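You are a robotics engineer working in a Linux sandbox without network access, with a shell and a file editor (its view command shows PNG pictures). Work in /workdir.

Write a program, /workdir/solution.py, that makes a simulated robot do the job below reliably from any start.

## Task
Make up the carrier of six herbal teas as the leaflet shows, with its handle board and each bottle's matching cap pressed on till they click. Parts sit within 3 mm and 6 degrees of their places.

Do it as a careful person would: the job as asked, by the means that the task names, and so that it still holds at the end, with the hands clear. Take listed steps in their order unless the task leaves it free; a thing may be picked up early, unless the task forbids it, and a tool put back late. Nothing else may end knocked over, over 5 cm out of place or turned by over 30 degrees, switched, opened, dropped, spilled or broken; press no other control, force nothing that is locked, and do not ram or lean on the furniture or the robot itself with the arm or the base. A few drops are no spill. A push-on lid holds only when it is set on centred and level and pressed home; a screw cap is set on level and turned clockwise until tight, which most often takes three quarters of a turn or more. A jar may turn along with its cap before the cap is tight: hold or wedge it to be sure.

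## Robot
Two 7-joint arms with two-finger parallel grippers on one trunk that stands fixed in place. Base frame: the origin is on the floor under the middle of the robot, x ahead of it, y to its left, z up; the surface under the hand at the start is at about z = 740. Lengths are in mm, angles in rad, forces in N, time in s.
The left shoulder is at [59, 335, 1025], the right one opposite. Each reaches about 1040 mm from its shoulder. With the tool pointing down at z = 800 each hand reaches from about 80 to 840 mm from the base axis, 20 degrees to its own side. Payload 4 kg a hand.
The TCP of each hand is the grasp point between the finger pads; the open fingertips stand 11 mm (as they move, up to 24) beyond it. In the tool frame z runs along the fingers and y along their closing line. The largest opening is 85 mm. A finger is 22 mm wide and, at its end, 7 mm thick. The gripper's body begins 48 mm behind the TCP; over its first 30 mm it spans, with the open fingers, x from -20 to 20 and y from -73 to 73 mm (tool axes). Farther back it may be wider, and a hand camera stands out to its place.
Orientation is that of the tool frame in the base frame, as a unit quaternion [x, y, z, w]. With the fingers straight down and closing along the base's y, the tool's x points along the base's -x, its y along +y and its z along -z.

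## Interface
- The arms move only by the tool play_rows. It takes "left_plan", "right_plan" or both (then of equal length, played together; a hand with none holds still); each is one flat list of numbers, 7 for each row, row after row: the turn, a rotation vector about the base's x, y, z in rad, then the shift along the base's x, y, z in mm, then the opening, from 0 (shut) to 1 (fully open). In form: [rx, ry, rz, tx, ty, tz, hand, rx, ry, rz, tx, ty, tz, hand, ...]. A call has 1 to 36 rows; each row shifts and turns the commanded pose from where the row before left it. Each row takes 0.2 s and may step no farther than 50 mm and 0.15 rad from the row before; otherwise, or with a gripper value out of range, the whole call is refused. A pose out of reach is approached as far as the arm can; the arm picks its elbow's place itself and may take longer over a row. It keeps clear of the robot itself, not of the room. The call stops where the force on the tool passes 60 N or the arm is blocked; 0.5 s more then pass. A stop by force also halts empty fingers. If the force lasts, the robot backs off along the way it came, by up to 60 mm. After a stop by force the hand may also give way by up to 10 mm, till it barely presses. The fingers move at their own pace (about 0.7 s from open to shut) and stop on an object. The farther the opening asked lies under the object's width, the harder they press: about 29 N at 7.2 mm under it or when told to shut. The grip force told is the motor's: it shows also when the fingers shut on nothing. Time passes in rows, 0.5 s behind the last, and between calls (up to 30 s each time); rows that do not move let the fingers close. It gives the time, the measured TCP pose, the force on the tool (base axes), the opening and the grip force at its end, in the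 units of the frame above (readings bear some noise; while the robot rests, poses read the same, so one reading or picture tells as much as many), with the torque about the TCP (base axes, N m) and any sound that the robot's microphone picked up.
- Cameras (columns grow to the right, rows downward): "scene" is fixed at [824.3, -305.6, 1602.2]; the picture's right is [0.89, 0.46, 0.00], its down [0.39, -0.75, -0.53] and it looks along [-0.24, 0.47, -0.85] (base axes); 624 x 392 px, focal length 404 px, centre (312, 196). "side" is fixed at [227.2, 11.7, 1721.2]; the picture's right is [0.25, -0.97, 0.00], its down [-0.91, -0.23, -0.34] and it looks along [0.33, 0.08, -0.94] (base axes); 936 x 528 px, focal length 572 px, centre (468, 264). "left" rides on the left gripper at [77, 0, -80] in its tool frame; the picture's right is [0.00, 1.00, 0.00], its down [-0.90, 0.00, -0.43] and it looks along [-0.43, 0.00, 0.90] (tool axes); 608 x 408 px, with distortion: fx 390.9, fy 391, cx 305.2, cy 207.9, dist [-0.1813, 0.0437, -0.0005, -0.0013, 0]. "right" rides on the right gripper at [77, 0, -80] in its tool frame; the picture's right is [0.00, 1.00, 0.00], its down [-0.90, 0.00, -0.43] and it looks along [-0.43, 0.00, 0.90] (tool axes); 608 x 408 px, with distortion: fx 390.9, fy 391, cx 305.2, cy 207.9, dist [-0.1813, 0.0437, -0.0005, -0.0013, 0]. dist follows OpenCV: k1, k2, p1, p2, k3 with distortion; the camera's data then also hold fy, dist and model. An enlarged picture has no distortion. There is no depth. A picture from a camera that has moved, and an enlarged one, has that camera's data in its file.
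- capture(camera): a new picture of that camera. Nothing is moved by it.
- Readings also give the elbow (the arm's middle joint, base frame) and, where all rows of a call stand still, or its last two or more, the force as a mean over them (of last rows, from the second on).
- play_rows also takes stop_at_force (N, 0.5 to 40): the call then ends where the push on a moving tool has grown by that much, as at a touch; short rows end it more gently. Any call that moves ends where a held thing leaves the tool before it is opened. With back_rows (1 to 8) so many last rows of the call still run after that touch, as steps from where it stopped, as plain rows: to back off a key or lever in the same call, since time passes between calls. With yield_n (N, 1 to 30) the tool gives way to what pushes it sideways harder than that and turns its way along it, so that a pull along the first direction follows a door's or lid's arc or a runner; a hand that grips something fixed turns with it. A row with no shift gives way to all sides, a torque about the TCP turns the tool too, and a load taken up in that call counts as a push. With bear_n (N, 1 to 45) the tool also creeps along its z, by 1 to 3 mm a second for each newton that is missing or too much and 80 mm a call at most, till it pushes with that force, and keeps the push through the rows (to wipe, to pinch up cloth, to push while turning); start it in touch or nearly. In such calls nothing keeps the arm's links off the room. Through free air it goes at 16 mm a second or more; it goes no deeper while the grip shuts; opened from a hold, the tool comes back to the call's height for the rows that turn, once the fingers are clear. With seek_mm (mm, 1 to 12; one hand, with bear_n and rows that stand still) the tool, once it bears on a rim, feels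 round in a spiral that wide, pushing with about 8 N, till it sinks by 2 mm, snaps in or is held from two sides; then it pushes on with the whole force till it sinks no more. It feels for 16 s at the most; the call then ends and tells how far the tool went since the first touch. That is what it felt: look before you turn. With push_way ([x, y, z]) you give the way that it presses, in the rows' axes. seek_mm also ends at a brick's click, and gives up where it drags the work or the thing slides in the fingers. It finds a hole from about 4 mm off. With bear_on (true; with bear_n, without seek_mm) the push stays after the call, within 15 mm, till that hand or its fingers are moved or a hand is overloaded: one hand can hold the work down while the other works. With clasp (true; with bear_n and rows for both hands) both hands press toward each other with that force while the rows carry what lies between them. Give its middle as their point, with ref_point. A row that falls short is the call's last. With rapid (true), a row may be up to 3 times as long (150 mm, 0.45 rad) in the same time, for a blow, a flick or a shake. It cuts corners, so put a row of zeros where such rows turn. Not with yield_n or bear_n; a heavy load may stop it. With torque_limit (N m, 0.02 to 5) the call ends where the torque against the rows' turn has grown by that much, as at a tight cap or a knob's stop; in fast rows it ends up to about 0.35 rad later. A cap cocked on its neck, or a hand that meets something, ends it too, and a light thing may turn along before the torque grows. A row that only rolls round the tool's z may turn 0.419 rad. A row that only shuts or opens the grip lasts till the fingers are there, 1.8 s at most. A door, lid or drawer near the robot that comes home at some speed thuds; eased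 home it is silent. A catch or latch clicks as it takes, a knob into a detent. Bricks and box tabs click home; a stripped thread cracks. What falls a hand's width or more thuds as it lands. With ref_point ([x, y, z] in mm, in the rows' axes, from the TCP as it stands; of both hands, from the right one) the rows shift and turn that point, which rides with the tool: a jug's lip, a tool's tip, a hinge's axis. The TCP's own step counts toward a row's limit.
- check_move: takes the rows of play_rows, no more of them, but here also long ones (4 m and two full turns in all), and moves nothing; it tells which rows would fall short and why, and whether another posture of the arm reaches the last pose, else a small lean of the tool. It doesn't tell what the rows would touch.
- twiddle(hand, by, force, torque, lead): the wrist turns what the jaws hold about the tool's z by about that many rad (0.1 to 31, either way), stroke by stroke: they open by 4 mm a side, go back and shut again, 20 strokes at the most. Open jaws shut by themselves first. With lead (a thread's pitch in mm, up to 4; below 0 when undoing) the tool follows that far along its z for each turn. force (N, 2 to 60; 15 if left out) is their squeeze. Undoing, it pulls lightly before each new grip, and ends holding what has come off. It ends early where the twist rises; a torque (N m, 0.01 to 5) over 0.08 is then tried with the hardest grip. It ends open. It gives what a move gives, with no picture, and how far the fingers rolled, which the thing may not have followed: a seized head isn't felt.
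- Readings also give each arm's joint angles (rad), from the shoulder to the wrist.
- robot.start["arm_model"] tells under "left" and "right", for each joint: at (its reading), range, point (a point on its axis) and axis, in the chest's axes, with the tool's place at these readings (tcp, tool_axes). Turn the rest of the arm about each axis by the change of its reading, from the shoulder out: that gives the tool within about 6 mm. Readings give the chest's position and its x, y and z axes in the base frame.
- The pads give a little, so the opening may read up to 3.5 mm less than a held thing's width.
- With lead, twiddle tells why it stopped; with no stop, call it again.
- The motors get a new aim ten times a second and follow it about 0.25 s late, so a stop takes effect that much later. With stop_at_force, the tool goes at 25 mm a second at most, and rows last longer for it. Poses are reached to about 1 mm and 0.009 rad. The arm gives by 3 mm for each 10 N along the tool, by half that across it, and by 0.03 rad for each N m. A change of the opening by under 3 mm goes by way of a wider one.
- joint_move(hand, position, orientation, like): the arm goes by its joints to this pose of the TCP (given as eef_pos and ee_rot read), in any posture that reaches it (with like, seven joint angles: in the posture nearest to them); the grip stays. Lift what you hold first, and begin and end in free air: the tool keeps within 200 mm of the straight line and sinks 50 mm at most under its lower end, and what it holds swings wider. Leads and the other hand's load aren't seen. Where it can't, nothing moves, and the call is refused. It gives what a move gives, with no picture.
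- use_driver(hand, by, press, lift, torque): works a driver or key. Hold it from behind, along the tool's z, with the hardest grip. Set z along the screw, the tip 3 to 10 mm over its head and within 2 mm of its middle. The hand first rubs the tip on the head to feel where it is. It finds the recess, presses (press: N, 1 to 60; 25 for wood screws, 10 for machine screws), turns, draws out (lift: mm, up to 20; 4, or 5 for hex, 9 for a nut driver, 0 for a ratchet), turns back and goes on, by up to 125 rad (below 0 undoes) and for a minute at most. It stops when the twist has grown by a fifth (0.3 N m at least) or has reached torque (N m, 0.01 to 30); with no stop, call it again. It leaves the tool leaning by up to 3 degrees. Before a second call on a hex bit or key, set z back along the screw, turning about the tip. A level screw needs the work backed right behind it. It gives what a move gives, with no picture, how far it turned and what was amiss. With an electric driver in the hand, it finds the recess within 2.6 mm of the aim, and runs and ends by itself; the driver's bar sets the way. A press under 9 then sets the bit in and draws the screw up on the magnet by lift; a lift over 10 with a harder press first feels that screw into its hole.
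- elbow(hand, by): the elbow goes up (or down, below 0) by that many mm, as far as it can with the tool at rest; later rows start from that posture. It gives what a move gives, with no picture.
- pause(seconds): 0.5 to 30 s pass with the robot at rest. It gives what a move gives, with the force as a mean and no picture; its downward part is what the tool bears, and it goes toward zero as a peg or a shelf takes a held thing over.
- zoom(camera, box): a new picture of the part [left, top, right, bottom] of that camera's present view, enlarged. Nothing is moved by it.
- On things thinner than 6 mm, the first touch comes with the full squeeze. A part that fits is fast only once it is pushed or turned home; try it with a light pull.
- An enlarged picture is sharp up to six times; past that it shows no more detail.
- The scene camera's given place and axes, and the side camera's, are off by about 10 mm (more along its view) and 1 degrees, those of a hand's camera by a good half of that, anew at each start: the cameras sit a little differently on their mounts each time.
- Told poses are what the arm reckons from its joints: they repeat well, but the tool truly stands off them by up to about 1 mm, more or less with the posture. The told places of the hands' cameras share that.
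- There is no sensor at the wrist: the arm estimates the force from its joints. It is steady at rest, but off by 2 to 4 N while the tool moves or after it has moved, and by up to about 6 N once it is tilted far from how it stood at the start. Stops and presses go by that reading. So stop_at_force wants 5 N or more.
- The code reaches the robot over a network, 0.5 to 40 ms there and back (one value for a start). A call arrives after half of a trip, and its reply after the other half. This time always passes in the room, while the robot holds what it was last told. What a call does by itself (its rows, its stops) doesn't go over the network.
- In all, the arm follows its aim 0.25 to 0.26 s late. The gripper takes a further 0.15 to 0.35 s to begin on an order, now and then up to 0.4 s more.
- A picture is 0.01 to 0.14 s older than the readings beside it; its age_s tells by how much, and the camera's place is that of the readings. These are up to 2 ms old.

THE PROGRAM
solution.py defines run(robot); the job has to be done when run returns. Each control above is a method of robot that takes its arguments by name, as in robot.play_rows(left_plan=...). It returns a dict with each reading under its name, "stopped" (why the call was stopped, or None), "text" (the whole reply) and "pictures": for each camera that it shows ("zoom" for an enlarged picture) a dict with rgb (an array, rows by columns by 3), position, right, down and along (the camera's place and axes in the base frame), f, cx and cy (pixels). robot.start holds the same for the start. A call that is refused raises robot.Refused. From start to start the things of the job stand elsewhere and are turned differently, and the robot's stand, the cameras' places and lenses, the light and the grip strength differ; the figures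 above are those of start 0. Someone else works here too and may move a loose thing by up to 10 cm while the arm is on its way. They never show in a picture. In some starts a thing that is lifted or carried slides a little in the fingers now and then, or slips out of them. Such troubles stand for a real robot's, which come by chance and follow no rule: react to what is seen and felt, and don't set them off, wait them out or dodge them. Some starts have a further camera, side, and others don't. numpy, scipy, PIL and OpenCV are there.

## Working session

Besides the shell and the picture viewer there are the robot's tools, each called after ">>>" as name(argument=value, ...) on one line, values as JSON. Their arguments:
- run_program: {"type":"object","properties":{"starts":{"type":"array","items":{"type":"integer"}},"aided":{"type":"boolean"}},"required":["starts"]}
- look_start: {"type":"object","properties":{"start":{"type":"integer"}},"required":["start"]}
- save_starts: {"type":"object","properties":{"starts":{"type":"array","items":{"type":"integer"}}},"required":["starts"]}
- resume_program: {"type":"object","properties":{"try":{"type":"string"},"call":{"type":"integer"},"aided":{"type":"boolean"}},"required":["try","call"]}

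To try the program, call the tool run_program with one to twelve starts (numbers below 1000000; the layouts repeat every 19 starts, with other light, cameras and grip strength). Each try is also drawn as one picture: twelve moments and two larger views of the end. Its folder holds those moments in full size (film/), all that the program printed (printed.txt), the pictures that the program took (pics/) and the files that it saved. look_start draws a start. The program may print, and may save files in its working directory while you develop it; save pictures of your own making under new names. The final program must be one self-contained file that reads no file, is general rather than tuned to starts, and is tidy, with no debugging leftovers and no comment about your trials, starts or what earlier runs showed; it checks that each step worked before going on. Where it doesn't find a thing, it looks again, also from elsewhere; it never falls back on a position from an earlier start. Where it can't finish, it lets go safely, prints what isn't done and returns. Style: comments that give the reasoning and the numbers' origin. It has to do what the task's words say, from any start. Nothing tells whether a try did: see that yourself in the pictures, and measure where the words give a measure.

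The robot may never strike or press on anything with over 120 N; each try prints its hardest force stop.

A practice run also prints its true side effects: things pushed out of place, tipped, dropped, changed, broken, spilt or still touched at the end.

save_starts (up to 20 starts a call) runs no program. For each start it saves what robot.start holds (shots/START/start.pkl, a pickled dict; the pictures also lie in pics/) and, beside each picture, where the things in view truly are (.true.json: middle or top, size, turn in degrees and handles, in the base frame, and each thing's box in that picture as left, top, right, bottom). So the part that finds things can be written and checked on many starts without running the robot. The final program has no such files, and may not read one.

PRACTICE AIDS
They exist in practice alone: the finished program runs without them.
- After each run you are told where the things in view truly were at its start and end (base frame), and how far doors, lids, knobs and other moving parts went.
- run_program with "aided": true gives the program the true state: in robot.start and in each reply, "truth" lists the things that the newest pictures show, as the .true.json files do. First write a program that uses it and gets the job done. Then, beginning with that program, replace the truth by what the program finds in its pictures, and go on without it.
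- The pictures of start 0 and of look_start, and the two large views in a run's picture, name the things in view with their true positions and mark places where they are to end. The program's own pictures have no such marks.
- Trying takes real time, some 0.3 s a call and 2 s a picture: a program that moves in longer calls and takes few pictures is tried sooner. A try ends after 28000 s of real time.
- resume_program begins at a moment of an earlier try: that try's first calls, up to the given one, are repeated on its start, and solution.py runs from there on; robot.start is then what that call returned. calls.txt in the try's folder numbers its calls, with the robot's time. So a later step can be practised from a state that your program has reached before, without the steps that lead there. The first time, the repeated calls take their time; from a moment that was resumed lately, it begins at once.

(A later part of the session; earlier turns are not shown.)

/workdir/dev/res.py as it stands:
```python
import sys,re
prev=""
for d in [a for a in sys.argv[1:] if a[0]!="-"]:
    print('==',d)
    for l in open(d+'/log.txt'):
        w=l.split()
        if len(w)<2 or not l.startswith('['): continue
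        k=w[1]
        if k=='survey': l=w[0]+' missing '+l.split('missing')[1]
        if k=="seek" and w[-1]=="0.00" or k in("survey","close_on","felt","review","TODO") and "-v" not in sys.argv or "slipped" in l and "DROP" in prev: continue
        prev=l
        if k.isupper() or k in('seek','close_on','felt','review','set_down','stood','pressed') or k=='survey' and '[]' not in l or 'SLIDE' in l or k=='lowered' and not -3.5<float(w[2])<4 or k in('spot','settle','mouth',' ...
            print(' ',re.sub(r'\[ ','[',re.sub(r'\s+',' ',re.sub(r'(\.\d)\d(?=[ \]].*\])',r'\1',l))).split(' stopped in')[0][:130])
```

>>> run_program(starts=[83,84,85,86,87,88,89,90,91,92,93,94])

```text
start 83: the program ran to its end; ended at 506 s after 328 calls; force stops 0; side effects: none; picture: runs/020_start83/film.png
truly, at the start (base frame, mm): wooden bottle carrier middle [697.0, 129.0, 771.0], turned -83.0 degrees; short divider middle [749.0, -35.0, 777.0], turned 0.0 degrees; short divider middle [749.0, -75.0, 777.0], turned 0.0 degrees; yellow tea bottle middle [437.0, 212.0, 802.0], turned -59.0 degrees; yellow tea bottle middle [736.0, 391.0, 802.0], turned 37.0 degrees; red tea bottle middle [715.0, 305.0, 802.0], turned 41.0 degrees; red tea bottle middle [628.0, 425.0, 802.0], turned 4.0 degrees; green tea bottle middle [571.0, 285.0, 802.0], turned 15.0 degrees; green tea bottle middle [450.0, 358.0, 802.0], turned 11.0 degrees; handle board middle [749.0, -115.0, 829.0], turned 0.0 degrees; yellow bottle cap middle [495.0, 55.0, 747.0], turned 127.0 degrees; yellow bottle cap middle [480.0, -158.0, 747.0], turned 103.0 degrees; red bottle cap middle [407.0, -6.0, 747.0], turned 113.0 degrees; red bottle cap middle [501.0, -42.0, 747.0], turned 78.0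 degrees; green bottle cap middle [591.0, -202.0, 747.0], turned 128.0 degrees; green bottle cap middle [591.0, -96.0, 747.0], turned 55.0 degrees
truly, at the end (base frame, mm): wooden bottle carrier middle [697.0, 129.0, 771.0], turned -83.0 degrees; short divider middle [693.0, 159.0, 781.0], turned 7.0 degrees; short divider middle [701.0, 99.0, 781.0], turned 7.0 degrees; yellow tea bottle middle [720.0, 192.0, 810.0], turned -44.0 degrees; yellow tea bottle middle [660.0, 185.0, 810.0], turned 44.0 degrees; red tea bottle middle [726.0, 133.0, 810.0], turned 48.0 degrees; red tea bottle middle [667.0, 125.0, 810.0], turned -27.0 degrees; green tea bottle middle [674.0, 66.0, 810.0], turned 22.0 degrees; green tea bottle middle [734.0, 73.0, 810.0], turned 10.0 degrees; handle board middle [697.0, 129.0, 833.0], turned 97.0 degrees; yellow bottle cap middle [720.0, 192.0, 868.0], turned 134.0 degrees; yellow bottle cap middle [660.0, 185.0, 868.0], turned 102.0 degrees; red bottle cap middle [667.0, 125.0, 868.0], turned 128.0 degrees; red bottle cap middle [726.0, 133.0, 868.0], turned 84.0 degrees; green bottle cap middle [734.0, 73.0, 868.0], turned 135.0 degrees; green bottle cap middle [674.0, 66.0, 868.0], turned 69.0 degrees
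Done

start 84: the program ran to its end; ended at 495 s after 329 calls; force stops 0; side effects: none; picture: runs/020_start84/film.png
truly, at the start (base frame, mm): wooden bottle carrier middle [619.0, 126.0, 771.0], turned -93.0 degrees; short divider middle [749.0, -35.0, 777.0], turned 0.0 degrees; short divider middle [749.0, -75.0, 777.0], turned 0.0 degrees; yellow tea bottle middle [486.0, 240.0, 802.0], turned -45.0 degrees; yellow tea bottle middle [746.0, 407.0, 802.0], turned 48.0 degrees; red tea bottle middle [765.0, 174.0, 802.0], turned 44.0 degrees; red tea bottle middle [639.0, 400.0, 802.0], turned 30.0 degrees; green tea bottle middle [709.0, 297.0, 802.0], turned 23.0 degrees; green tea bottle middle [516.0, 334.0, 802.0], turned -7.0 degrees; handle board middle [749.0, -115.0, 829.0], turned 0.0 degrees; yellow bottle cap middle [650.0, -70.0, 747.0], turned 122.0 degrees; yellow bottle cap middle [426.0, -73.0, 747.0], turned 52.0 degrees; red bottle cap middle [426.0, 20.0, 747.0], turned 57.0 degrees; red bottle cap middle [439.0, 86.0, 747.0], turned 91.0 degrees; green bottle cap middle [517.0, -197.0, 747.0], turned 74.0 degrees; green bottle cap middle [493.0, -56.0, 747.0], turned 108.0 degrees
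truly, at the end (base frame, mm): wooden bottle carrier middle [619.0, 126.0, 771.0], turned -93.0 degrees; short divider middle [621.0, 156.0, 781.0], turned -3.0 degrees; short divider middle [618.0, 96.0, 781.0], turned -3.0 degrees; yellow tea bottle middle [653.0, 184.0, 810.0], turned -39.0 degrees; yellow tea bottle middle [592.0, 188.0, 810.0], turned 0.0 degrees; red tea bottle middle [649.0, 125.0, 810.0], turned 42.0 degrees; red tea bottle middle [590.0, 128.0, 810.0], turned 6.0 degrees; green tea bottle middle [587.0, 68.0, 810.0], turned 21.0 degrees; green tea bottle middle [645.0, 64.0, 810.0], turned -9.0 degrees; handle board middle [619.0, 126.0, 833.0], turned 87.0 degrees; yellow bottle cap middle [653.0, 184.0, 868.0], turned 119.0 degrees; yellow bottle cap middle [592.0, 188.0, 868.0], turned 49.0 degrees; red bottle cap middle [590.0, 128.0, 868.0], turned 62.0 degrees; red bottle cap middle [649.0, 125.0, 868.0], turned 43.0 degrees; green bottle cap middle [645.0, 64.0, 868.0], turned 72.0 degrees; green bottle cap middle [587.0, 68.0, 868.0], turned 113.0 degrees
Done

start 85: the program ran to its end; ended at 517 s after 337 calls; force stops 0; side effects: none; picture: runs/020_start85/film.png
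truly, at the start (base frame, mm): wooden bottle carrier middle [654.0, 121.0, 771.0], turned -102.0 degrees; short divider middle [749.0, -35.0, 777.0], turned 0.0 degrees; short divider middle [749.0, -75.0, 777.0], turned 0.0 degrees; yellow tea bottle middle [534.0, 287.0, 802.0], turned -63.0 degrees; yellow tea bottle middle [725.0, 415.0, 802.0], turned 64.0 degrees; red tea bottle middle [713.0, 333.0, 802.0], turned 13.0 degrees; red tea bottle middle [623.0, 366.0, 802.0], turned 32.0 degrees; green tea bottle middle [615.0, 283.0, 802.0], turned 0.0 degrees; green tea bottle middle [448.0, 353.0, 802.0], turned 1.0 degrees; handle board middle [749.0, -115.0, 829.0], turned 0.0 degrees; yellow bottle cap middle [631.0, -39.0, 747.0], turned 66.0 degrees; yellow bottle cap middle [434.0, -177.0, 747.0], turned 74.0 degrees; red bottle cap middle [439.0, -27.0, 747.0], turned 103.0 degrees; red bottle cap middle [531.0, -22.0, 747.0], turned 94.0 degrees; green bottle cap middle [521.0, -164.0, 747.0], turned 76.0 degrees; green bottle cap middle [614.0, -124.0, 747.0], turned 75.0 degrees
truly, at the end (base frame, mm): wooden bottle carrier middle [654.0, 121.0, 771.0], turned -102.0 degrees; short divider middle [660.0, 150.0, 781.0], turned -12.0 degrees; short divider middle [647.0, 92.0, 781.0], turned -13.0 degrees; yellow tea bottle middle [696.0, 174.0, 810.0], turned -67.0 degrees; yellow tea bottle middle [636.0, 187.0, 810.0], turned 6.0 degrees; red tea bottle middle [683.0, 114.0, 810.0], turned 0.0 degrees; red tea bottle middle [624.0, 128.0, 810.0], turned 20.0 degrees; green tea bottle middle [670.0, 56.0, 810.0], turned -13.0 degrees; green tea bottle middle [613.0, 69.0, 810.0], turned -3.0 degrees; handle board middle [654.0, 121.0, 833.0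], turned 78.0 degrees; yellow bottle cap middle [636.0, 187.0, 868.0], turned 136.0 degrees; yellow bottle cap middle [696.0, 174.0, 868.0], turned 70.0 degrees; red bottle cap middle [624.0, 128.0, 868.0], turned 99.0 degrees; red bottle cap middle [683.0, 114.0, 868.0], turned 82.0 degrees; green bottle cap middle [670.0, 56.0, 868.0], turned 63.0 degrees; green bottle cap middle [613.0, 69.0, 868.0], turned 70.0 degrees
Done

start 86: the program ran to its end; ended at 494 s after 327 calls; force stops 0; side effects: none; picture: runs/020_start86/film.png
truly, at the start (base frame, mm): wooden bottle carrier middle [698.0, 109.0, 771.0], turned -88.0 degrees; short divider middle [749.0, -35.0, 777.0], turned 0.0 degrees; short divider middle [749.0, -75.0, 777.0], turned 0.0 degrees; yellow tea bottle middle [452.0, 231.0, 802.0], turned -30.0 degrees; yellow tea bottle middle [741.0, 386.0, 802.0], turned 40.0 degrees; red tea bottle middle [738.0, 276.0, 802.0], turned 49.0 degrees; red tea bottle middle [615.0, 367.0, 802.0], turned 21.0 degrees; green tea bottle middle [539.0, 195.0, 802.0], turned 22.0 degrees; green tea bottle middle [439.0, 334.0, 802.0], turned -19.0 degrees; handle board middle [749.0, -115.0, 829.0], turned 0.0 degrees; yellow bottle cap middle [597.0, -40.0, 747.0], turned 100.0 degrees; yellow bottle cap middle [524.0, -155.0, 747.0], turned 88.0 degrees; red bottle cap middle [593.0, 19.0, 747.0], turned 94.0 degrees; red bottle cap middle [514.0, 32.0, 747.0], turned 67.0 degrees; green bottle cap middle [695.0, -166.0, 747.0], turned 125.0 degrees; green bottle cap middle [526.0, -42.0, 747.0], turned 77.0 degrees
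truly, at the end (base frame, mm): wooden bottle carrier middle [698.0, 109.0, 771.0], turned -88.0 degrees; short divider middle [697.0, 139.0, 781.0], turned 1.0 degrees; short divider middle [699.0, 79.0, 781.0], turned 2.0 degrees; yellow tea bottle middle [726.0, 170.0, 810.0], turned -20.0 degrees; yellow tea bottle middle [666.0, 168.0, 810.0], turned 41.0 degrees; red tea bottle middle [668.0, 108.0, 810.0], turned 51.0 degrees; red tea bottle middle [728.0, 110.0, 810.0], turned 23.0 degrees; green tea bottle middle [669.0, 49.0, 810.0], turned 23.0 degrees; green tea bottle middle [730.0, 50.0, 810.0], turned -26.0 degrees; handle board middle [698.0, 109.0, 833.0], turned 91.0 degrees; yellow bottle cap middle [666.0, 168.0, 868.0], turned 42.0 degrees; yellow bottle cap middle [726.0, 170.0, 868.0], turned 89.0 degrees; red bottle cap middle [668.0, 108.0, 868.0], turned 119.0 degrees; red bottle cap middle [728.0, 110.0, 868.0], turned 100.0 degrees; green bottle cap middle [669.0, 49.0, 868.0], turned -151.0 degrees; green bottle cap middle [730.0, 50.0, 868.0], turned 70.0 degrees
Done

start 87: the program ran to its end; ended at 925 s after 578 calls; force stops 0; side effects: none; picture: runs/020_start87/film.png
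truly, at the start (base frame, mm): wooden bottle carrier middle [678.0, 111.0, 771.0], turned -84.0 degrees; short divider middle [749.0, -35.0, 777.0], turned 0.0 degrees; short divider middle [749.0, -75.0, 777.0], turned 0.0 degrees; yellow tea bottle middle [541.0, 242.0, 802.0], turned -69.0 degrees; yellow tea bottle middle [743.0, 407.0, 802.0], turned 51.0 degrees; red tea bottle middle [718.0, 306.0, 802.0], turned 47.0 degrees; red tea bottle middle [666.0, 384.0, 802.0], turned 0.0 degrees; green tea bottle middle [633.0, 282.0, 802.0], turned -3.0 degrees; green tea bottle middle [576.0, 372.0, 802.0], turned 5.0 degrees; handle board middle [749.0, -115.0, 829.0], turned 0.0 degrees; yellow bottle cap middle [608.0, -42.0, 747.0], turned 79.0 degrees; yellow bottle cap middle [431.0, -168.0, 747.0], turned 61.0 degrees; red bottle cap middle [454.0, 14.0, 747.0], turned 108.0 degrees; red bottle cap middle [422.0, 87.0, 747.0], turned 63.0 degrees; green bottle cap middle [660.0, -178.0, 747.0], turned 56.0 degrees; green bottle cap middle [480.0, -77.0, 747.0], turned 117.0 degrees
truly, at the end (base frame, mm): wooden bottle carrier middle [678.0, 111.0, 771.0], turned -84.0 degrees; short divider middle [675.0, 140.0, 781.0], turned 6.0 degrees; short divider middle [681.0, 81.0, 781.0], turned 6.0 degrees; yellow tea bottle middle [702.0, 174.0, 810.0], turned -55.0 degrees; yellow tea bottle middle [641.0, 168.0, 810.0], turned 15.0 degrees; red tea bottle middle [709.0, 114.0, 810.0], turned 53.0 degrees; red tea bottle middle [649.0, 108.0, 810.0], turned 6.0 degrees; green tea bottle middle [715.0, 56.0, 810.0], turned -5.0 degrees; green tea bottle middle [654.0, 49.0, 810.0], turned -157.0 degrees; handle board middle [678.0, 111.0, 833.0],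 turned 96.0 degrees; yellow bottle cap middle [641.0, 168.0, 868.0], turned 46.0 degrees; yellow bottle cap middle [702.0, 174.0, 868.0], turned 67.0 degrees; red bottle cap middle [649.0, 108.0, 868.0], turned -121.0 degrees; red bottle cap middle [709.0, 114.0, 868.0], turned 80.0 degrees; green bottle cap middle [654.0, 49.0, 868.0], turned 70.0 degrees; green bottle cap middle [715.0, 56.0, 868.0], turned 123.0 degrees
Done

start 88: the program ran to its end; ended at 500 s after 327 calls; force stops 0; side effects: none; picture: runs/020_start88/film.png
truly, at the start (base frame, mm): wooden bottle carrier middle [617.0, 123.0, 771.0], turned -96.0 degrees; short divider middle [749.0, -35.0, 777.0], turned 0.0 degrees; short divider middle [749.0, -75.0, 777.0], turned 0.0 degrees; yellow tea bottle middle [437.0, 228.0, 802.0], turned -52.0 degrees; yellow tea bottle middle [723.0, 395.0, 802.0], turned 28.0 degrees; red tea bottle middle [744.0, 243.0, 802.0], turned 57.0 degrees; red tea bottle middle [622.0, 394.0, 802.0], turned 21.0 degrees; green tea bottle middle [659.0, 310.0, 802.0], turned 14.0 degrees; green tea bottle middle [499.0, 388.0, 802.0], turned -46.0 degrees; handle board middle [749.0, -115.0, 829.0], turned 0.0 degrees; yellow bottle cap middle [498.0, 66.0, 747.0], turned 107.0 degrees; yellow bottle cap middle [444.0, -63.0, 747.0], turned 86.0 degrees; red bottle cap middle [583.0, -35.0, 747.0], turned 56.0 degrees; red bottle cap middle [508.0, -77.0, 747.0], turned 105.0 degrees; green bottle cap middle [612.0, -215.0, 747.0], turned 73.0 degrees; green bottle cap middle [619.0, -135.0, 747.0], turned 75.0 degrees
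truly, at the end (base frame, mm): wooden bottle carrier middle [617.0, 123.0, 771.0], turned -96.0 degrees; short divider middle [621.0, 152.0, 781.0], turned -6.0 degrees; short divider middle [614.0, 93.0, 781.0], turned -6.0 degrees; yellow tea bottle middle [654.0, 179.0, 810.0], turned -50.0 degrees; yellow tea bottle middle [593.0, 185.0, 810.0], turned 23.0 degrees; red tea bottle middle [647.0, 118.0, 810.0], turned 51.0 degrees; red tea bottle middle [587.0, 125.0, 810.0], turned 15.0 degrees; green tea bottle middle [581.0, 66.0, 810.0], turned 7.0 degrees; green tea bottle middle [641.0, 60.0, 810.0], turned -52.0 degrees; handle board middle [617.0, 123.0, 833.0], turned 84.0 degrees; yellow bottle cap middle [593.0, 185.0, 868.0], turned 100.0 degrees; yellow bottle cap middle [654.0, 179.0, 868.0], turned 88.0 degrees; red bottle cap middle [587.0, 125.0, 868.0], turned 14.0 degrees; red bottle cap middle [647.0, 118.0, 868.0], turned 99.0 degrees; green bottle cap middle [581.0, 66.0, 868.0], turned 75.0 degrees; green bottle cap middle [641.0, 60.0, 868.0], turned 68.0 degrees
Done

start 89: the program ran to its end; ended at 530 s after 351 calls; force stops 0; side effects: none; picture: runs/020_start89/film.png
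truly, at the start (base frame, mm): wooden bottle carrier middle [681.0, 136.0, 771.0], turned -97.0 degrees; short divider middle [749.0, -35.0, 777.0], turned 0.0 degrees; short divider middle [749.0, -75.0, 777.0], turned 0.0 degrees; yellow tea bottle middle [458.0, 267.0, 802.0], turned -19.0 degrees; yellow tea bottle middle [712.0, 389.0, 802.0], turned 50.0 degrees; red tea bottle middle [716.0, 293.0, 802.0], turned 40.0 degrees; red tea bottle middle [607.0, 401.0, 802.0], turned -1.0 degrees; green tea bottle middle [545.0, 180.0, 802.0], turned -28.0 degrees; green tea bottle middle [538.0, 293.0, 802.0], turned -7.0 degrees; handle board middle [749.0, -115.0, 829.0], turned 0.0 degrees; yellow bottle cap middle [544.0, 84.0, 747.0], turned 98.0 degrees; yellow bottle cap middle [406.0, -144.0, 747.0], turned 78.0 degrees; red bottle cap middle [426.0, -28.0, 747.0], turned 112.0 degrees; red bottle cap middle [523.0, -58.0, 747.0], turned 57.0 degrees; green bottle cap middle [509.0, -121.0, 747.0], turned 85.0 degrees; green bottle cap middle [637.0, -35.0, 747.0], turned 102.0 degrees
truly, at the end (base frame, mm): wooden bottle carrier middle [681.0, 136.0, 771.0], turned -97.0 degrees; short divider middle [685.0, 165.0, 781.0], turned -7.0 degrees; short divider middle [678.0, 105.0, 781.0], turned -7.0 degrees; yellow tea bottle middle [718.0, 191.0, 810.0], turned -18.0 degrees; yellow tea bottle middle [659.0, 199.0, 810.0], turned 43.0 degrees; red tea bottle middle [711.0, 132.0, 810.0], turned 33.0 degrees; red tea bottle middle [651.0, 140.0, 810.0], turned -31.0 degrees; green tea bottle middle [703.0, 74.0, 810.0], turned -35.0 degrees; green tea bottle middle [644.0, 80.0, 810.0], turned -6.0 degrees; handle board middle [681.0, 136.0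, 833.0], turned 83.0 degrees; yellow bottle cap middle [659.0, 199.0, 868.0], turned 69.0 degrees; yellow bottle cap middle [718.0, 191.0, 868.0], turned 76.0 degrees; red bottle cap middle [711.0, 132.0, 868.0], turned 104.0 degrees; red bottle cap middle [651.0, 140.0, 868.0], turned 14.0 degrees; green bottle cap middle [703.0, 74.0, 868.0], turned 78.0 degrees; green bottle cap middle [644.0, 80.0, 868.0], turned 88.0 degrees
Done

start 90: the program ran to its end; ended at 669 s after 461 calls; force stops 0; side effects: none; picture: runs/020_start90/film.png
truly, at the start (base frame, mm): wooden bottle carrier middle [685.0, 113.0, 771.0], turned -87.0 degrees; short divider middle [749.0, -35.0, 777.0], turned 0.0 degrees; short divider middle [749.0, -75.0, 777.0], turned 0.0 degrees; yellow tea bottle middle [412.0, 182.0, 802.0], turned -24.0 degrees; yellow tea bottle middle [719.0, 412.0, 802.0], turned 33.0 degrees; red tea bottle middle [710.0, 326.0, 802.0], turned 34.0 degrees; red tea bottle middle [618.0, 388.0, 802.0], turned 6.0 degrees; green tea bottle middle [543.0, 167.0, 802.0], turned 34.0 degrees; green tea bottle middle [517.0, 298.0, 802.0], turned -6.0 degrees; handle board middle [749.0, -115.0, 829.0], turned 0.0 degrees; yellow bottle cap middle [571.0, 76.0, 747.0], turned 57.0 degrees; yellow bottle cap middle [416.0, -120.0, 747.0], turned 63.0 degrees; red bottle cap middle [414.0, -39.0, 747.0], turned 68.0 degrees; red bottle cap middle [501.0, -81.0, 747.0], turned 65.0 degrees; green bottle cap middle [637.0, -187.0, 747.0], turned 108.0 degrees; green bottle cap middle [636.0, -68.0, 747.0], turned 70.0 degrees
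truly, at the end (base frame, mm): wooden bottle carrier middle [685.0, 113.0, 771.0], turned -87.0 degrees; short divider middle [684.0, 143.0, 781.0], turned 3.0 degrees; short divider middle [687.0, 83.0, 781.0], turned 3.0 degrees; yellow tea bottle middle [713.0, 174.0, 810.0], turned -14.0 degrees; yellow tea bottle middle [653.0, 171.0, 810.0], turned -9.0 degrees; red tea bottle middle [655.0, 111.0, 810.0], turned 37.0 degrees; red tea bottle middle [716.0, 114.0, 810.0], turned 12.0 degrees; green tea bottle middle [660.0, 50.0, 810.0], turned 37.0 degrees; green tea bottle middle [719.0, 54.0, 810.0], turned -11.0 degrees; handle board middle [685.0, 113.0, 833.0], turned -87.0 degrees; yellow bottle cap middle [653.0, 171.0, 868.0], turned 60.0 degrees; yellow bottle cap middle [713.0, 174.0, 868.0], turned 66.0 degrees; red bottle cap middle [655.0, 111.0, 868.0], turned 80.0 degrees; red bottle cap middle [716.0, 114.0, 868.0], turned 77.0 degrees; green bottle cap middle [660.0, 50.0, 868.0], turned 119.0 degrees; green bottle cap middle [719.0, 54.0, 868.0], turned 44.0 degrees
Done

start 91: the program ran to its end; ended at 757 s after 474 calls; force stops 0; side effects: none; picture: runs/020_start91/film.png
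truly, at the start (base frame, mm): wooden bottle carrier middle [673.0, 135.0, 771.0], turned -95.0 degrees; short divider middle [749.0, -35.0, 777.0], turned 0.0 degrees; short divider middle [749.0, -75.0, 777.0], turned 0.0 degrees; yellow tea bottle middle [540.0, 230.0, 802.0], turned -65.0 degrees; yellow tea bottle middle [759.0, 389.0, 802.0], turned 42.0 degrees; red tea bottle middle [726.0, 303.0, 802.0], turned 6.0 degrees; red tea bottle middle [628.0, 373.0, 802.0], turned 21.0 degrees; green tea bottle middle [649.0, 280.0, 802.0], turned 8.0 degrees; green tea bottle middle [486.0, 387.0, 802.0], turned -5.0 degrees; handle board middle [749.0, -115.0, 829.0], turned 0.0 degrees; yellow bottle cap middle [540.0, 35.0, 747.0], turned 86.0 degrees; yellow bottle cap middle [439.0, -125.0, 747.0], turned 102.0 degrees; red bottle cap middle [402.0, 3.0, 747.0], turned 65.0 degrees; red bottle cap middle [557.0, -30.0, 747.0], turned 107.0 degrees; green bottle cap middle [527.0, -158.0, 747.0], turned 81.0 degrees; green bottle cap middle [592.0, -106.0, 747.0], turned 83.0 degrees
truly, at the end (base frame, mm): wooden bottle carrier middle [673.0, 135.0, 771.0], turned -95.0 degrees; short divider middle [676.0, 165.0, 781.0], turned -6.0 degrees; short divider middle [670.0, 105.0, 781.0], turned -5.0 degrees; yellow tea bottle middle [651.0, 197.0, 810.0], turned -70.0 degrees; yellow tea bottle middle [708.0, 192.0, 810.0], turned 46.0 degrees; red tea bottle middle [703.0, 133.0, 810.0], turned 2.0 degrees; red tea bottle middle [643.0, 138.0, 810.0], turned 16.0 degrees; green tea bottle middle [697.0, 72.0, 810.0], turned 3.0 degrees; green tea bottle middle [638.0, 78.0, 810.0], turned 132.0 degrees; handle board middle [673.0, 135.0, 833.0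], turned 85.0 degrees; yellow bottle cap middle [651.0, 197.0, 868.0], turned 108.0 degrees; yellow bottle cap middle [708.0, 192.0, 868.0], turned 105.0 degrees; red bottle cap middle [643.0, 138.0, 868.0], turned 67.0 degrees; red bottle cap middle [703.0, 133.0, 868.0], turned 102.0 degrees; green bottle cap middle [697.0, 72.0, 868.0], turned 75.0 degrees; green bottle cap middle [638.0, 78.0, 868.0], turned 86.0 degrees
Done

start 92: the program ran to its end; ended at 515 s after 340 calls; force stops 0; side effects: none; picture: runs/020_start92/film.png
truly, at the start (base frame, mm): wooden bottle carrier middle [616.0, 120.0, 771.0], turned -84.0 degrees; short divider middle [749.0, -35.0, 777.0], turned 0.0 degrees; short divider middle [749.0, -75.0, 777.0], turned 0.0 degrees; yellow tea bottle middle [538.0, 296.0, 802.0], turned -16.0 degrees; yellow tea bottle middle [736.0, 383.0, 802.0], turned 26.0 degrees; red tea bottle middle [787.0, 241.0, 802.0], turned 10.0 degrees; red tea bottle middle [630.0, 386.0, 802.0], turned 6.0 degrees; green tea bottle middle [673.0, 293.0, 802.0], turned -3.0 degrees; green tea bottle middle [509.0, 385.0, 802.0], turned 11.0 degrees; handle board middle [749.0, -115.0, 829.0], turned 0.0 degrees; yellow bottle cap middle [482.0, 48.0, 747.0], turned 112.0 degrees; yellow bottle cap middle [475.0, -178.0, 747.0], turned 74.0 degrees; red bottle cap middle [385.0, -15.0, 747.0], turned 74.0 degrees; red bottle cap middle [520.0, -92.0, 747.0], turned 99.0 degrees; green bottle cap middle [707.0, -163.0, 747.0], turned 101.0 degrees; green bottle cap middle [482.0, -25.0, 747.0], turned 79.0 degrees
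truly, at the end (base frame, mm): wooden bottle carrier middle [616.0, 120.0, 771.0], turned -84.0 degrees; short divider middle [613.0, 150.0, 781.0], turned 6.0 degrees; short divider middle [619.0, 90.0, 781.0], turned 6.0 degrees; yellow tea bottle middle [579.0, 175.0, 810.0], turned -10.0 degrees; yellow tea bottle middle [640.0, 183.0, 810.0], turned 43.0 degrees; red tea bottle middle [585.0, 119.0, 810.0], turned 17.0 degrees; red tea bottle middle [645.0, 123.0, 810.0], turned 12.0 degrees; green tea bottle middle [652.0, 63.0, 810.0], turned 3.0 degrees; green tea bottle middle [593.0, 57.0, 810.0], turned 17.0 degrees; handle board middle [616.0, 120.0, 833.0], turned 96.0 degrees; yellow bottle cap middle [579.0, 175.0, 868.0], turned 156.0 degrees; yellow bottle cap middle [640.0, 183.0, 868.0], turned 80.0 degrees; red bottle cap middle [645.0, 123.0, 868.0], turned 80.0 degrees; red bottle cap middle [585.0, 119.0, 868.0], turned 116.0 degrees; green bottle cap middle [593.0, 57.0, 868.0], turned -178.0 degrees; green bottle cap middle [652.0, 63.0, 868.0], turned 85.0 degrees
Done

start 93: the program ran to its end; ended at 592 s after 405 calls; force stops 0; side effects: none; picture: runs/020_start93/film.png
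truly, at the start (base frame, mm): wooden bottle carrier middle [614.0, 106.0, 771.0], turned -87.0 degrees; short divider middle [749.0, -35.0, 777.0], turned 0.0 degrees; short divider middle [749.0, -75.0, 777.0], turned 0.0 degrees; yellow tea bottle middle [468.0, 211.0, 802.0], turned -65.0 degrees; yellow tea bottle middle [745.0, 387.0, 802.0], turned 32.0 degrees; red tea bottle middle [735.0, 292.0, 802.0], turned 47.0 degrees; red tea bottle middle [656.0, 405.0, 802.0], turned 9.0 degrees; green tea bottle middle [624.0, 316.0, 802.0], turned -9.0 degrees; green tea bottle middle [400.0, 323.0, 802.0], turned -27.0 degrees; handle board middle [749.0, -115.0, 829.0], turned 0.0 degrees; yellow bottle cap middle [482.0, 79.0, 747.0], turned 81.0 degrees; yellow bottle cap middle [508.0, -203.0, 747.0], turned 67.0 degrees; red bottle cap middle [396.0, -48.0, 747.0], turned 103.0 degrees; red bottle cap middle [466.0, 10.0, 747.0], turned 68.0 degrees; green bottle cap middle [478.0, -114.0, 747.0], turned 122.0 degrees; green bottle cap middle [594.0, -72.0, 747.0], turned 94.0 degrees
truly, at the end (base frame, mm): wooden bottle carrier middle [614.0, 106.0, 771.0], turned -87.0 degrees; short divider middle [612.0, 135.0, 781.0], turned 3.0 degrees; short divider middle [615.0, 75.0, 781.0], turned 3.0 degrees; yellow tea bottle middle [581.0, 164.0, 810.0], turned -57.0 degrees; yellow tea bottle middle [641.0, 167.0, 810.0], turned 43.0 degrees; red tea bottle middle [643.0, 106.0, 810.0], turned 51.0 degrees; red tea bottle middle [584.0, 104.0, 810.0], turned -25.0 degrees; green tea bottle middle [587.0, 45.0, 810.0], turned -7.0 degrees; green tea bottle middle [646.0, 47.0, 810.0], turned -27.0 degrees; handle board middle [614.0, 106.0, 833.0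], turned 93.0 degrees; yellow bottle cap middle [581.0, 164.0, 868.0], turned 39.0 degrees; yellow bottle cap middle [641.0, 167.0, 868.0], turned 84.0 degrees; red bottle cap middle [643.0, 106.0, 868.0], turned 107.0 degrees; red bottle cap middle [584.0, 104.0, 868.0], turned 80.0 degrees; green bottle cap middle [646.0, 47.0, 868.0], turned 134.0 degrees; green bottle cap middle [587.0, 45.0, 868.0], turned 76.0 degrees
Done

start 94: the program ran to its end; ended at 483 s after 326 calls; force stops 0; side effects: none; picture: runs/020_start94/film.png
truly, at the start (base frame, mm): wooden bottle carrier middle [654.0, 122.0, 771.0], turned -100.0 degrees; short divider middle [749.0, -35.0, 777.0], turned 0.0 degrees; short divider middle [749.0, -75.0, 777.0], turned 0.0 degrees; yellow tea bottle middle [507.0, 275.0, 802.0], turned -3.0 degrees; yellow tea bottle middle [712.0, 384.0, 802.0], turned 65.0 degrees; red tea bottle middle [719.0, 294.0, 802.0], turned 18.0 degrees; red tea bottle middle [616.0, 382.0, 802.0], turned 24.0 degrees; green tea bottle middle [618.0, 295.0, 802.0], turned 11.0 degrees; green tea bottle middle [468.0, 389.0, 802.0], turned 13.0 degrees; handle board middle [749.0, -115.0, 829.0], turned 0.0 degrees; yellow bottle cap middle [481.0, 82.0, 747.0], turned 62.0 degrees; yellow bottle cap middle [413.0, -49.0, 747.0], turned 89.0 degrees; red bottle cap middle [505.0, -135.0, 747.0], turned 90.0 degrees; red bottle cap middle [577.0, -21.0, 747.0], turned 84.0 degrees; green bottle cap middle [658.0, -191.0, 747.0], turned 104.0 degrees; green bottle cap middle [513.0, -57.0, 747.0], turned 124.0 degrees
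truly, at the end (base frame, mm): wooden bottle carrier middle [654.0, 122.0, 771.0], turned -100.0 degrees; short divider middle [660.0, 151.0, 781.0], turned -11.0 degrees; short divider middle [648.0, 92.0, 781.0], turned -10.0 degrees; yellow tea bottle middle [636.0, 186.0, 810.0], turned -14.0 degrees; yellow tea bottle middle [695.0, 175.0, 810.0], turned 62.0 degrees; red tea bottle middle [684.0, 116.0, 810.0], turned 8.0 degrees; red tea bottle middle [625.0, 127.0, 810.0], turned 13.0 degrees; green tea bottle middle [615.0, 67.0, 810.0], turned 8.0 degrees; green tea bottle middle [674.0, 57.0, 810.0], turned 3.0 degrees; handle board middle [654.0, 122.0, 833.0], turned 80.0 degrees; yellow bottle cap middle [636.0, 186.0, 868.0], turned 60.0 degrees; yellow bottle cap middle [695.0, 175.0, 868.0], turned 86.0 degrees; red bottle cap middle [684.0, 116.0, 868.0], turned 79.0 degrees; red bottle cap middle [625.0, 127.0, 868.0], turned 51.0 degrees; green bottle cap middle [615.0, 67.0, 868.0], turned 102.0 degrees; green bottle cap middle [674.0, 57.0, 868.0], turned 114.0 degrees
Done
```

```bash
cd /workdir; ls runs/020_start87; cd dev; python res.py ../runs/020_start* | grep -v " seek \|stood\|felt\|close_on\|FLIP" | cut -c1-150
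```

```text
calls.txt
film
film.png
log.txt
pics
printed.txt
rec.pkl
solution.py
== ../runs/020_start83
  [177] carrier [697.7 130.3 738.9] 7.2 [1.2 0.9 0.2 ] 0.54 
  [328] PRINT Done 
== ../runs/020_start84
  [329] PRINT Done 
== ../runs/020_start85
  [79] lowered 52.4 False
  [337] PRINT Done 
== ../runs/020_start86
  [327] PRINT Done 
== ../runs/020_start87
  [174] PRINT Setback: the green bottle has slipped out 
  [214] carrier [679.6 110.3 740.2] 6.4 [0.5 -0.6 0.03] 0.50 
  [224] PRINT Setback: no green bottle stands ready 
  [277] FOUND green bottle 0.5 [660.5 383.6 764.19] tilt 91 
  [277] RESCUE left [0. 0. 58.] 50.6 tilt 4 handover 
  [300] set_down green bottle [510. -155. 740.] 165.0 
  [412] PRINT Setback: the red cap has slipped out 
  [464] FOUND red cap 0.7 [505.7 43.4 747.25] tilt 179 
  [464] RESCUE left [0. 0. 7.25] 38 tilt 1 handover 
  [487] set_down red cap [420. -110. 740.] -29.999999999999996 
  [578] PRINT Done 
== ../runs/020_start88
  [327] PRINT Done 
== ../runs/020_start89
  [210] settle yellow cap [-5.0 5.2 -0.05] 0.06 
  [210] PRINT Setback: the yellow cap has been moved 
  [291] settle red cap [-0.0 -0.3 0.39] 0.56 
  [295] settle red cap [-0.1 0.0 0.21] 0.53 
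  [297] load red cap 0.9 moved 1.7 [0.0 -0.1 -1.1] [0.0 -0.9 -0. ] SLIDE 
  [299] load red cap 0.9 moved 1.5 [-0.0 -0.1 -1.1] [0.0 -0.7 -0. ] SLIDE 
  [351] PRINT Done 
== ../runs/020_start90
  [46] settle handle [-3.4 0.0 -0.17] 0.57 
  [81] lowered 55.2 False
  [91] lowered 55.2 False
  [101] lowered 53.3 False
  [111] lowered 56.6 False
  [121] lowered 54.4 False
  [131] lowered 56.6 False
  [141] lowered 56.6 False
  [151] lowered 55.4 False
  [157] PRINT Setback: the handle does not go in 
  [160] set_down handle [450. 10. 740.] 150.0 
  [218] placed handle [-0.0 0.4 0.19] 0.57 
  [461] PRINT Done 
== ../runs/020_start91
  [82] lowered 4.8 False
  [83] pressed 3.6 True 
  [177] PRINT Setback: the green bottle has slipped out 
  [227] PRINT Setback: no green bottle stands ready 
  [281] FOUND green bottle 0.6 [570.8 402.0 767.51] tilt 92 
  [281] RESCUE left [0. 0. 72.] 50.6 tilt 6 handover 
  [305] set_down green bottle [465. -50. 740.] 135.0 
  [387] lowered -3.6 True
  [474] PRINT Done 
== ../runs/020_start92
  [92] lowered 6.6 False
  [93] pressed 5.3 True 
  [285] load red cap 0.9 moved 3.8 [-1.1 0.1 -0.6] [-0. -0.4 0. ] SLIDE 
  [287] load red cap 0.9 moved 4.5 [-0.9 -0.1 -0.2] [-0. -2. 0.] SLIDE 
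  [324] load green cap 1.0 moved 3.2 [-1.2 -0.0 -0.2 ] [-0. 0.8 0. ] SLIDE 
  [326] load green cap 1.0 moved 3.4 [-0.9 0.0 -0.0] [0.0 -0.4 -0. ] SLIDE 
  [340] PRINT Done 
== ../runs/020_start93
  [35] lowered 5.4 False
  [36] pressed 5.6 False
  [95] PRINT Setback: the yellow bottle has slipped out 
  [223] PRINT Setback: the green bottle has slipped out 
  [309] load red cap 0.7 moved 2.4 [-0.6 0.0 0.3] [0.0 2.0 0. ] SLIDE 
  [311] load red cap 0.7 moved 2.2 [-0.5 0.0 0.3] [0.0 2.0 0. ] SLIDE 
  [341] settle green cap [6. 0. 0.] 0.00 
  [341] PRINT Setback: the green cap has been moved 
  [405] PRINT Done 
== ../runs/020_start94
  [270] settle red cap [-0.3 -0.2 0.07] 0.59 
  [326] PRINT Done 
```

View /workdir/runs/020_start87/film.png

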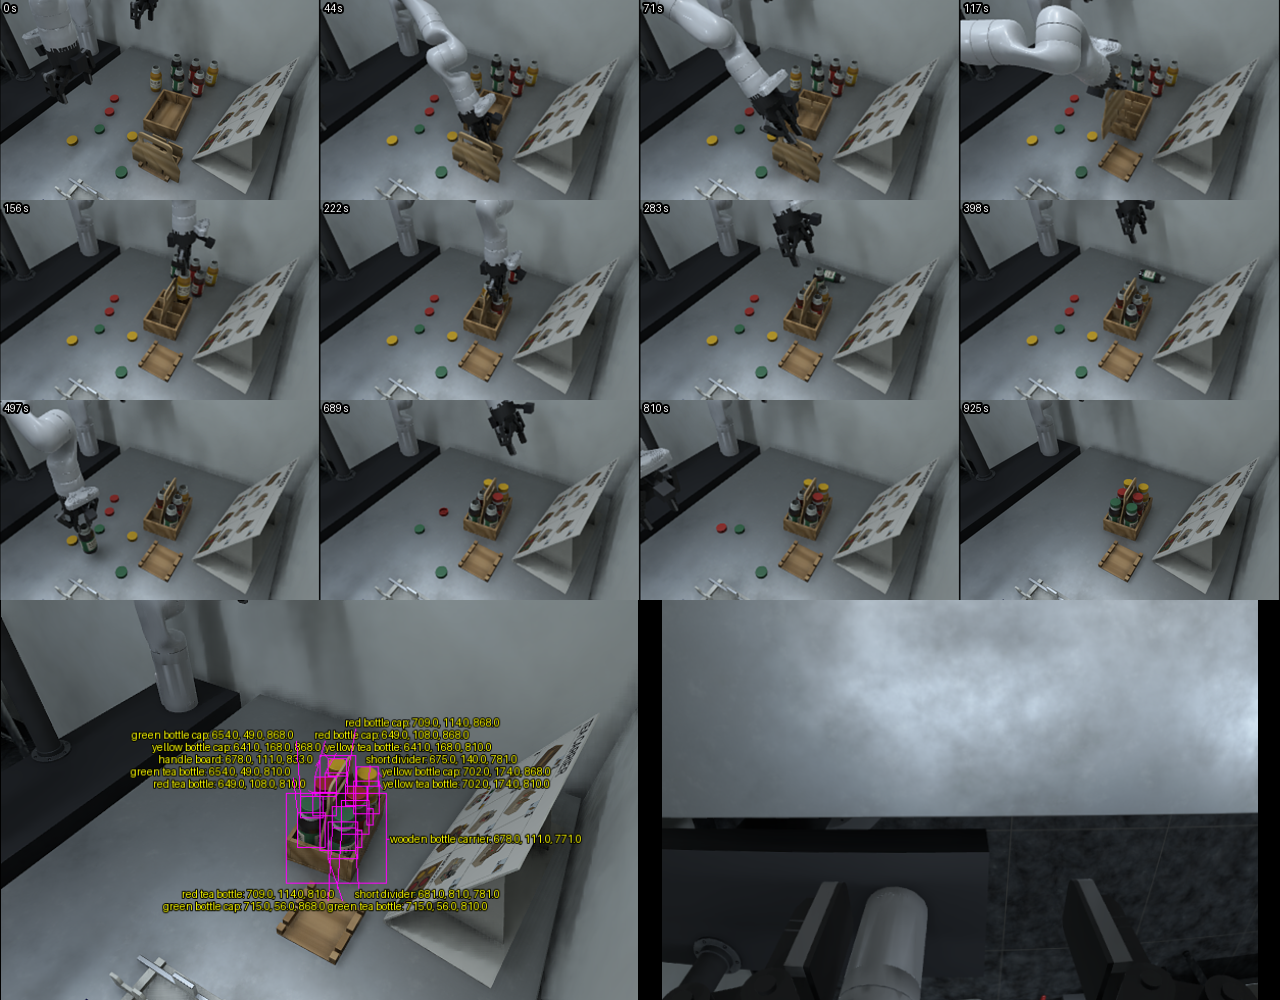

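```bash
cd /workdir && sed -n '/take handle/,/Setback/p' runs/020_start90/log.txt | cut -c1-170 | head -70; echo; grep -h "handle" runs/020_start*/log.txt | grep "spot\|settle" | cut -c1-120
```

```text
[41] take handle [ 751.16 -115.99  746.49] cost 4.7 yaw -0 put 93 tilt 40
[43] elbow [ 272.  -183.9 1357.1] [0.627, 0.654, 0.361, 1.424, 0.101, 0.449, -0.492] [-0.22 -0.53  0.44]
[44] spot handle [ 752.32 -112.04  746.02] [ 1.16  3.95 -0.48] 0.94
[46] settle handle [-3.4   0.09 -0.17] 0.57
[50] settle handle [-2.13  0.63 -0.22] 1.00
[52] elbow [ 201.9 -221.  1406.1] [0.693, 0.433, 0.466, 1.979, 0.164, 0.103, -0.483] [0.1  0.31 0.22]
[52] take divider [750.82 -76.56 745.96] cost 3.3 yaw -0 put 3 tilt 25
[54] spot divider [749.63 -75.66 745.58] [-1.18  0.9  -0.38] 0.83
[56] settle divider [ 0.08 -0.3  -0.51] 0.80
[60] settle divider [-0.32 -0.06 -0.16] 0.82
[62] carrier [686.48 111.3  741.13] 2.97 [ 0.39 -0.35  0.17] 0.91
[65] carrier [686.11 111.68 740.21] 2.96 [-0.37  0.37 -0.92] 0.95
[67] lowered 0.8 False stopped in row 36 (left hand): the force on the to
[71] placed divider [ 0.69 -0.3   1.71] 0.85
[75] elbow [ 400.1 -299.1 1271.2] [0.108, 0.951, -0.284, 0.74, -0.459, 1.337, 1.445] [ 0.07  1.06 -0.43]
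[76] carrier [684.07 113.92 739.38] 3.09 [-2.03  2.24 -0.83] 0.95
[79] carrier [684.39 113.81 738.78] 2.96 [ 0.31 -0.11 -0.6 ] 0.95
[81] lowered 55.2 False stopped in row 19 (right hand): the force on the t
[87] review handle 0.61 [0. 0. 0.] [-0. -0.  0.]
[89] carrier [684.2  113.97 738.84] 3.08 [-0.18  0.16  0.06] 0.96
[91] lowered 55.2 False stopped in row 19 (right hand): the force on the t
[97] review handle 0.60 [-1.13  0.93 -0.94] [-0.08 -0.04 -0.16]
[99] carrier [684.17 113.81 739.36] 2.97 [-0.03 -0.16  0.52] 0.96
[101] lowered 53.3 False stopped in row 20 (right hand): the force on the t
[107] review handle 0.60 [ 1.91  0.08 -0.13] [ 0.24 -0.64 -0.42]
[109] carrier [683.98 113.86 738.94] 3.02 [-0.19  0.05 -0.42] 0.96
[111] lowered 56.6 False stopped in row 19 (right hand): the force on the t
[117] review handle 0.66 [0. 0. 0.] [ 0.  0. -0.]
[119] carrier [684.19 113.99 738.94] 2.95 [ 0.21  0.14 -0.  ] 0.96
[121] lowered 54.4 False stopped in row 19 (right hand): the force on the t
[127] review handle 0.64 [0. 0. 0.] [0. 0. 0.]
[129] carrier [684.12 113.92 738.72] 2.99 [-0.07 -0.07 -0.22] 0.97
[131] lowered 56.6 False stopped in row 19 (right hand): the force on the t
[137] review handle 0.65 [0. 0. 0.] [-0.  0. -0.]
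[139] carrier [683.98 114.08 738.74] 3.00 [-0.14  0.15  0.02] 0.96
[141] lowered 56.6 False stopped in row 19 (right hand): the force on the t
[147] review handle 0.62 [0. 0. 0.] [-0. -0.  0.]
[149] carrier [684.13 114.11 739.32] 3.07 [0.15 0.03 0.58] 0.96
[151] lowered 55.4 False stopped in row 19 (right hand): the force on the t
[157] review handle 0.67 [0. 0. 0.] [ 0. -0.  0.]
[157] PRINT Setback: the handle does not go in
[196] take handle [448.64  10.11 740.5 ] cost 5.0 yaw -30 put 93 tilt 40
[198] spot handle [446.73  13.72 740.79] [-1.91  3.6   0.28] 1.00
[200] settle handle [-0.47  0.14 -0.24] 0.87
[204] settle handle [ 0.53  0.52 -0.24] 1.00
[207] elbow [ 394.1 -283.  1276. ] [0.155, 0.934, -0.126, 0.709, -0.593, 1.403, 1.471] [-0.58  1.65 -0.42]
[208] carrier [684.05 113.97 738.81] 3.10 [-2.85  2.79 -1.53] 0.96
[211] carrier [684.2  114.06 738.49] 3.04 [ 0.16  0.09 -0.32] 0.95
[214] lowered 1.7 True stopped in row 6 (right hand): the force on the to
[218] placed handle [-0.01  0.45  0.19] 0.57
[219] take yellow bottle [413.62 181.29 740.53] cost 5.0 yaw 0 put 11 tilt 6
[221] spot yellow bottle [413.4  181.09 741.46] [-0.22 -0.2   0.93] 1.00
[223] settle yellow bottle [-0.42  0.1   0.1 ] 1.00
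[227] settle yellow bottle [ 0.21  0.2  -0.2 ] 0.86
[229] load yellow bottle 1.00 moved 0.2 [0. 0. 0.] [0. 0. 0.] 
[229] carrier [687.85 111.59 740.59] 3.06 [ 3.64 -2.47  2.1 ] 0.97
[232] load yellow bottle 1.00 moved 0.2 [0. 0. 0.] [0. 0. 0.] 
[232] carrier [687.44 111.32 741.49] 3.01 [-0.4  -0.28  0.9 ] 0.89
[235] lowered -0.1 False stopped in row 5 (left hand): the force on the too
[239] placed yellow bottle [ 0.29 -0.5  -0.86] 1.00
[239] take yellow bottle [720.95 411.25 741.1 ] cost 5.6 yaw 45 put 3 tilt 18
[241] elbow [ 346.9  302.2 1330.9] [0.117, 0.752, 0.286, 1.094, 0.007, 1.077, -0.717] [ 0.62 -0.45 -0.27]
[242] spot yellow bottle [720.   411.22 740.68] [-0.96 -0.03 -0.42] 1.00
[244] settle yellow bottle [ 0.16 -0.14  0.65] 1.00
[248] settle yellow bottle [-0.28  0.12  0.15] 1.00
[250] load yellow bottle 0.95 moved 0.1 [0. 0. 0.] [ 0. -0. -0.] 
[250] carrier [687.65 111.94 740.02] 2.99 [ 0.2   0.62 -1.47] 0.96
[253] load yellow bottle 0.89 moved 0.2 [0. 0. 0.] [ 0. -0. -0.] 
[253] carrier [686.85 111.31 740.91] 3.08 [-0.8  -0.63  0.88] 0.93
[256] lowered 0.8 False stopped in row 5 (left hand): the force on the too

[43] spot handle [ 747.82 -114.86  744.27] [-0.39 -0.87  0.44] 0.91
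[45] settle handle [ 0.07  0.13 -0.16] 0.92
[49] settle handle [ 0.54 -0.32 -0.18] 0.97
[44] spot handle [ 749.05 -115.61  742.96] [-0.26 -2.08 -0.55] 0.97
[46] settle handle [-0.81  0.06 -0.16] 0.82
[50] settle handle [ 0.59  0.26 -0.16] 1.00
[42] spot handle [ 749.13 -114.92  744.6 ] [ 0.69 -1.91 -0.71] 1.00
[44] settle handle [ 0.15 -0.01  0.15] 0.83
[48] settle handle [-0.08 -0.57  0.13] 1.00
[43] spot handle [ 749.27 -114.42  744.74] [-0.21  1.9  -0.8 ] 0.98
[45] settle handle [-0.99 -0.02 -0.13] 0.81
[49] settle handle [ 0.51 -0.32 -0.25] 1.00
[42] spot handle [ 749.58 -114.36  744.23] [-0.03  0.43 -0.94] 0.92
[44] settle handle [ 0.44  0.15 -0.2 ] 0.86
[48] settle handle [-0.53  0.04 -0.25] 1.00
[43] spot handle [ 749.48 -114.96  745.52] [ 0.92  0.33 -0.47] 0.83
[45] settle handle [-0.18 -0.91  0.02] 0.71
[49] settle handle [-0.23  0.71 -0.19] 1.00
[43] spot handle [ 748.78 -114.78  744.28] [ 0.31  0.42 -0.76] 0.99
[45] settle handle [ 0.22 -0.48 -0.29] 0.96
[49] settle handle [-0.08 -0.07 -0.27] 1.00
[44] spot handle [ 752.32 -112.04  746.02] [ 1.16  3.95 -0.48] 0.94
[46] settle handle [-3.4   0.09 -0.17] 0.57
[50] settle handle [-2.13  0.63 -0.22] 1.00
[198] spot handle [446.73  13.72 740.79] [-1.91  3.6   0.28] 1.00
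[200] settle handle [-0.47  0.14 -0.24] 0.87
[204] settle handle [ 0.53  0.52 -0.24] 1.00
[44] spot handle [ 747.8  -114.69  743.09] [-1.21 -0.93 -0.47] 0.92
[46] settle handle [ 1.72 -0.5  -0.04] 0.85
[50] settle handle [-0.38  0.41 -0.1 ] 1.00
[55] spot handle [ 748.92 -115.62  744.95] [-0.86 -1.12 -0.48] 1.00
[57] settle handle [ 0.06 -0.28 -0.19] 0.80
[61] settle handle [-0.31 -0.32 -0.28] 1.00
[43] spot handle [ 749.72 -114.49  743.69] [ 0.27 -0.58 -1.01] 1.00
[45] settle handle [-0.42  0.54  0.03] 0.80
[49] settle handle [ 0.69 -0.09 -0.19] 1.00
[42] spot handle [ 752.45 -116.11  745.92] [ 1.6  -1.34 -0.8 ] 0.94
[44] settle handle [-3.84  1.3  -0.12] 1.00
[48] settle handle [-0.46  0.28  0.05] 1.00
```

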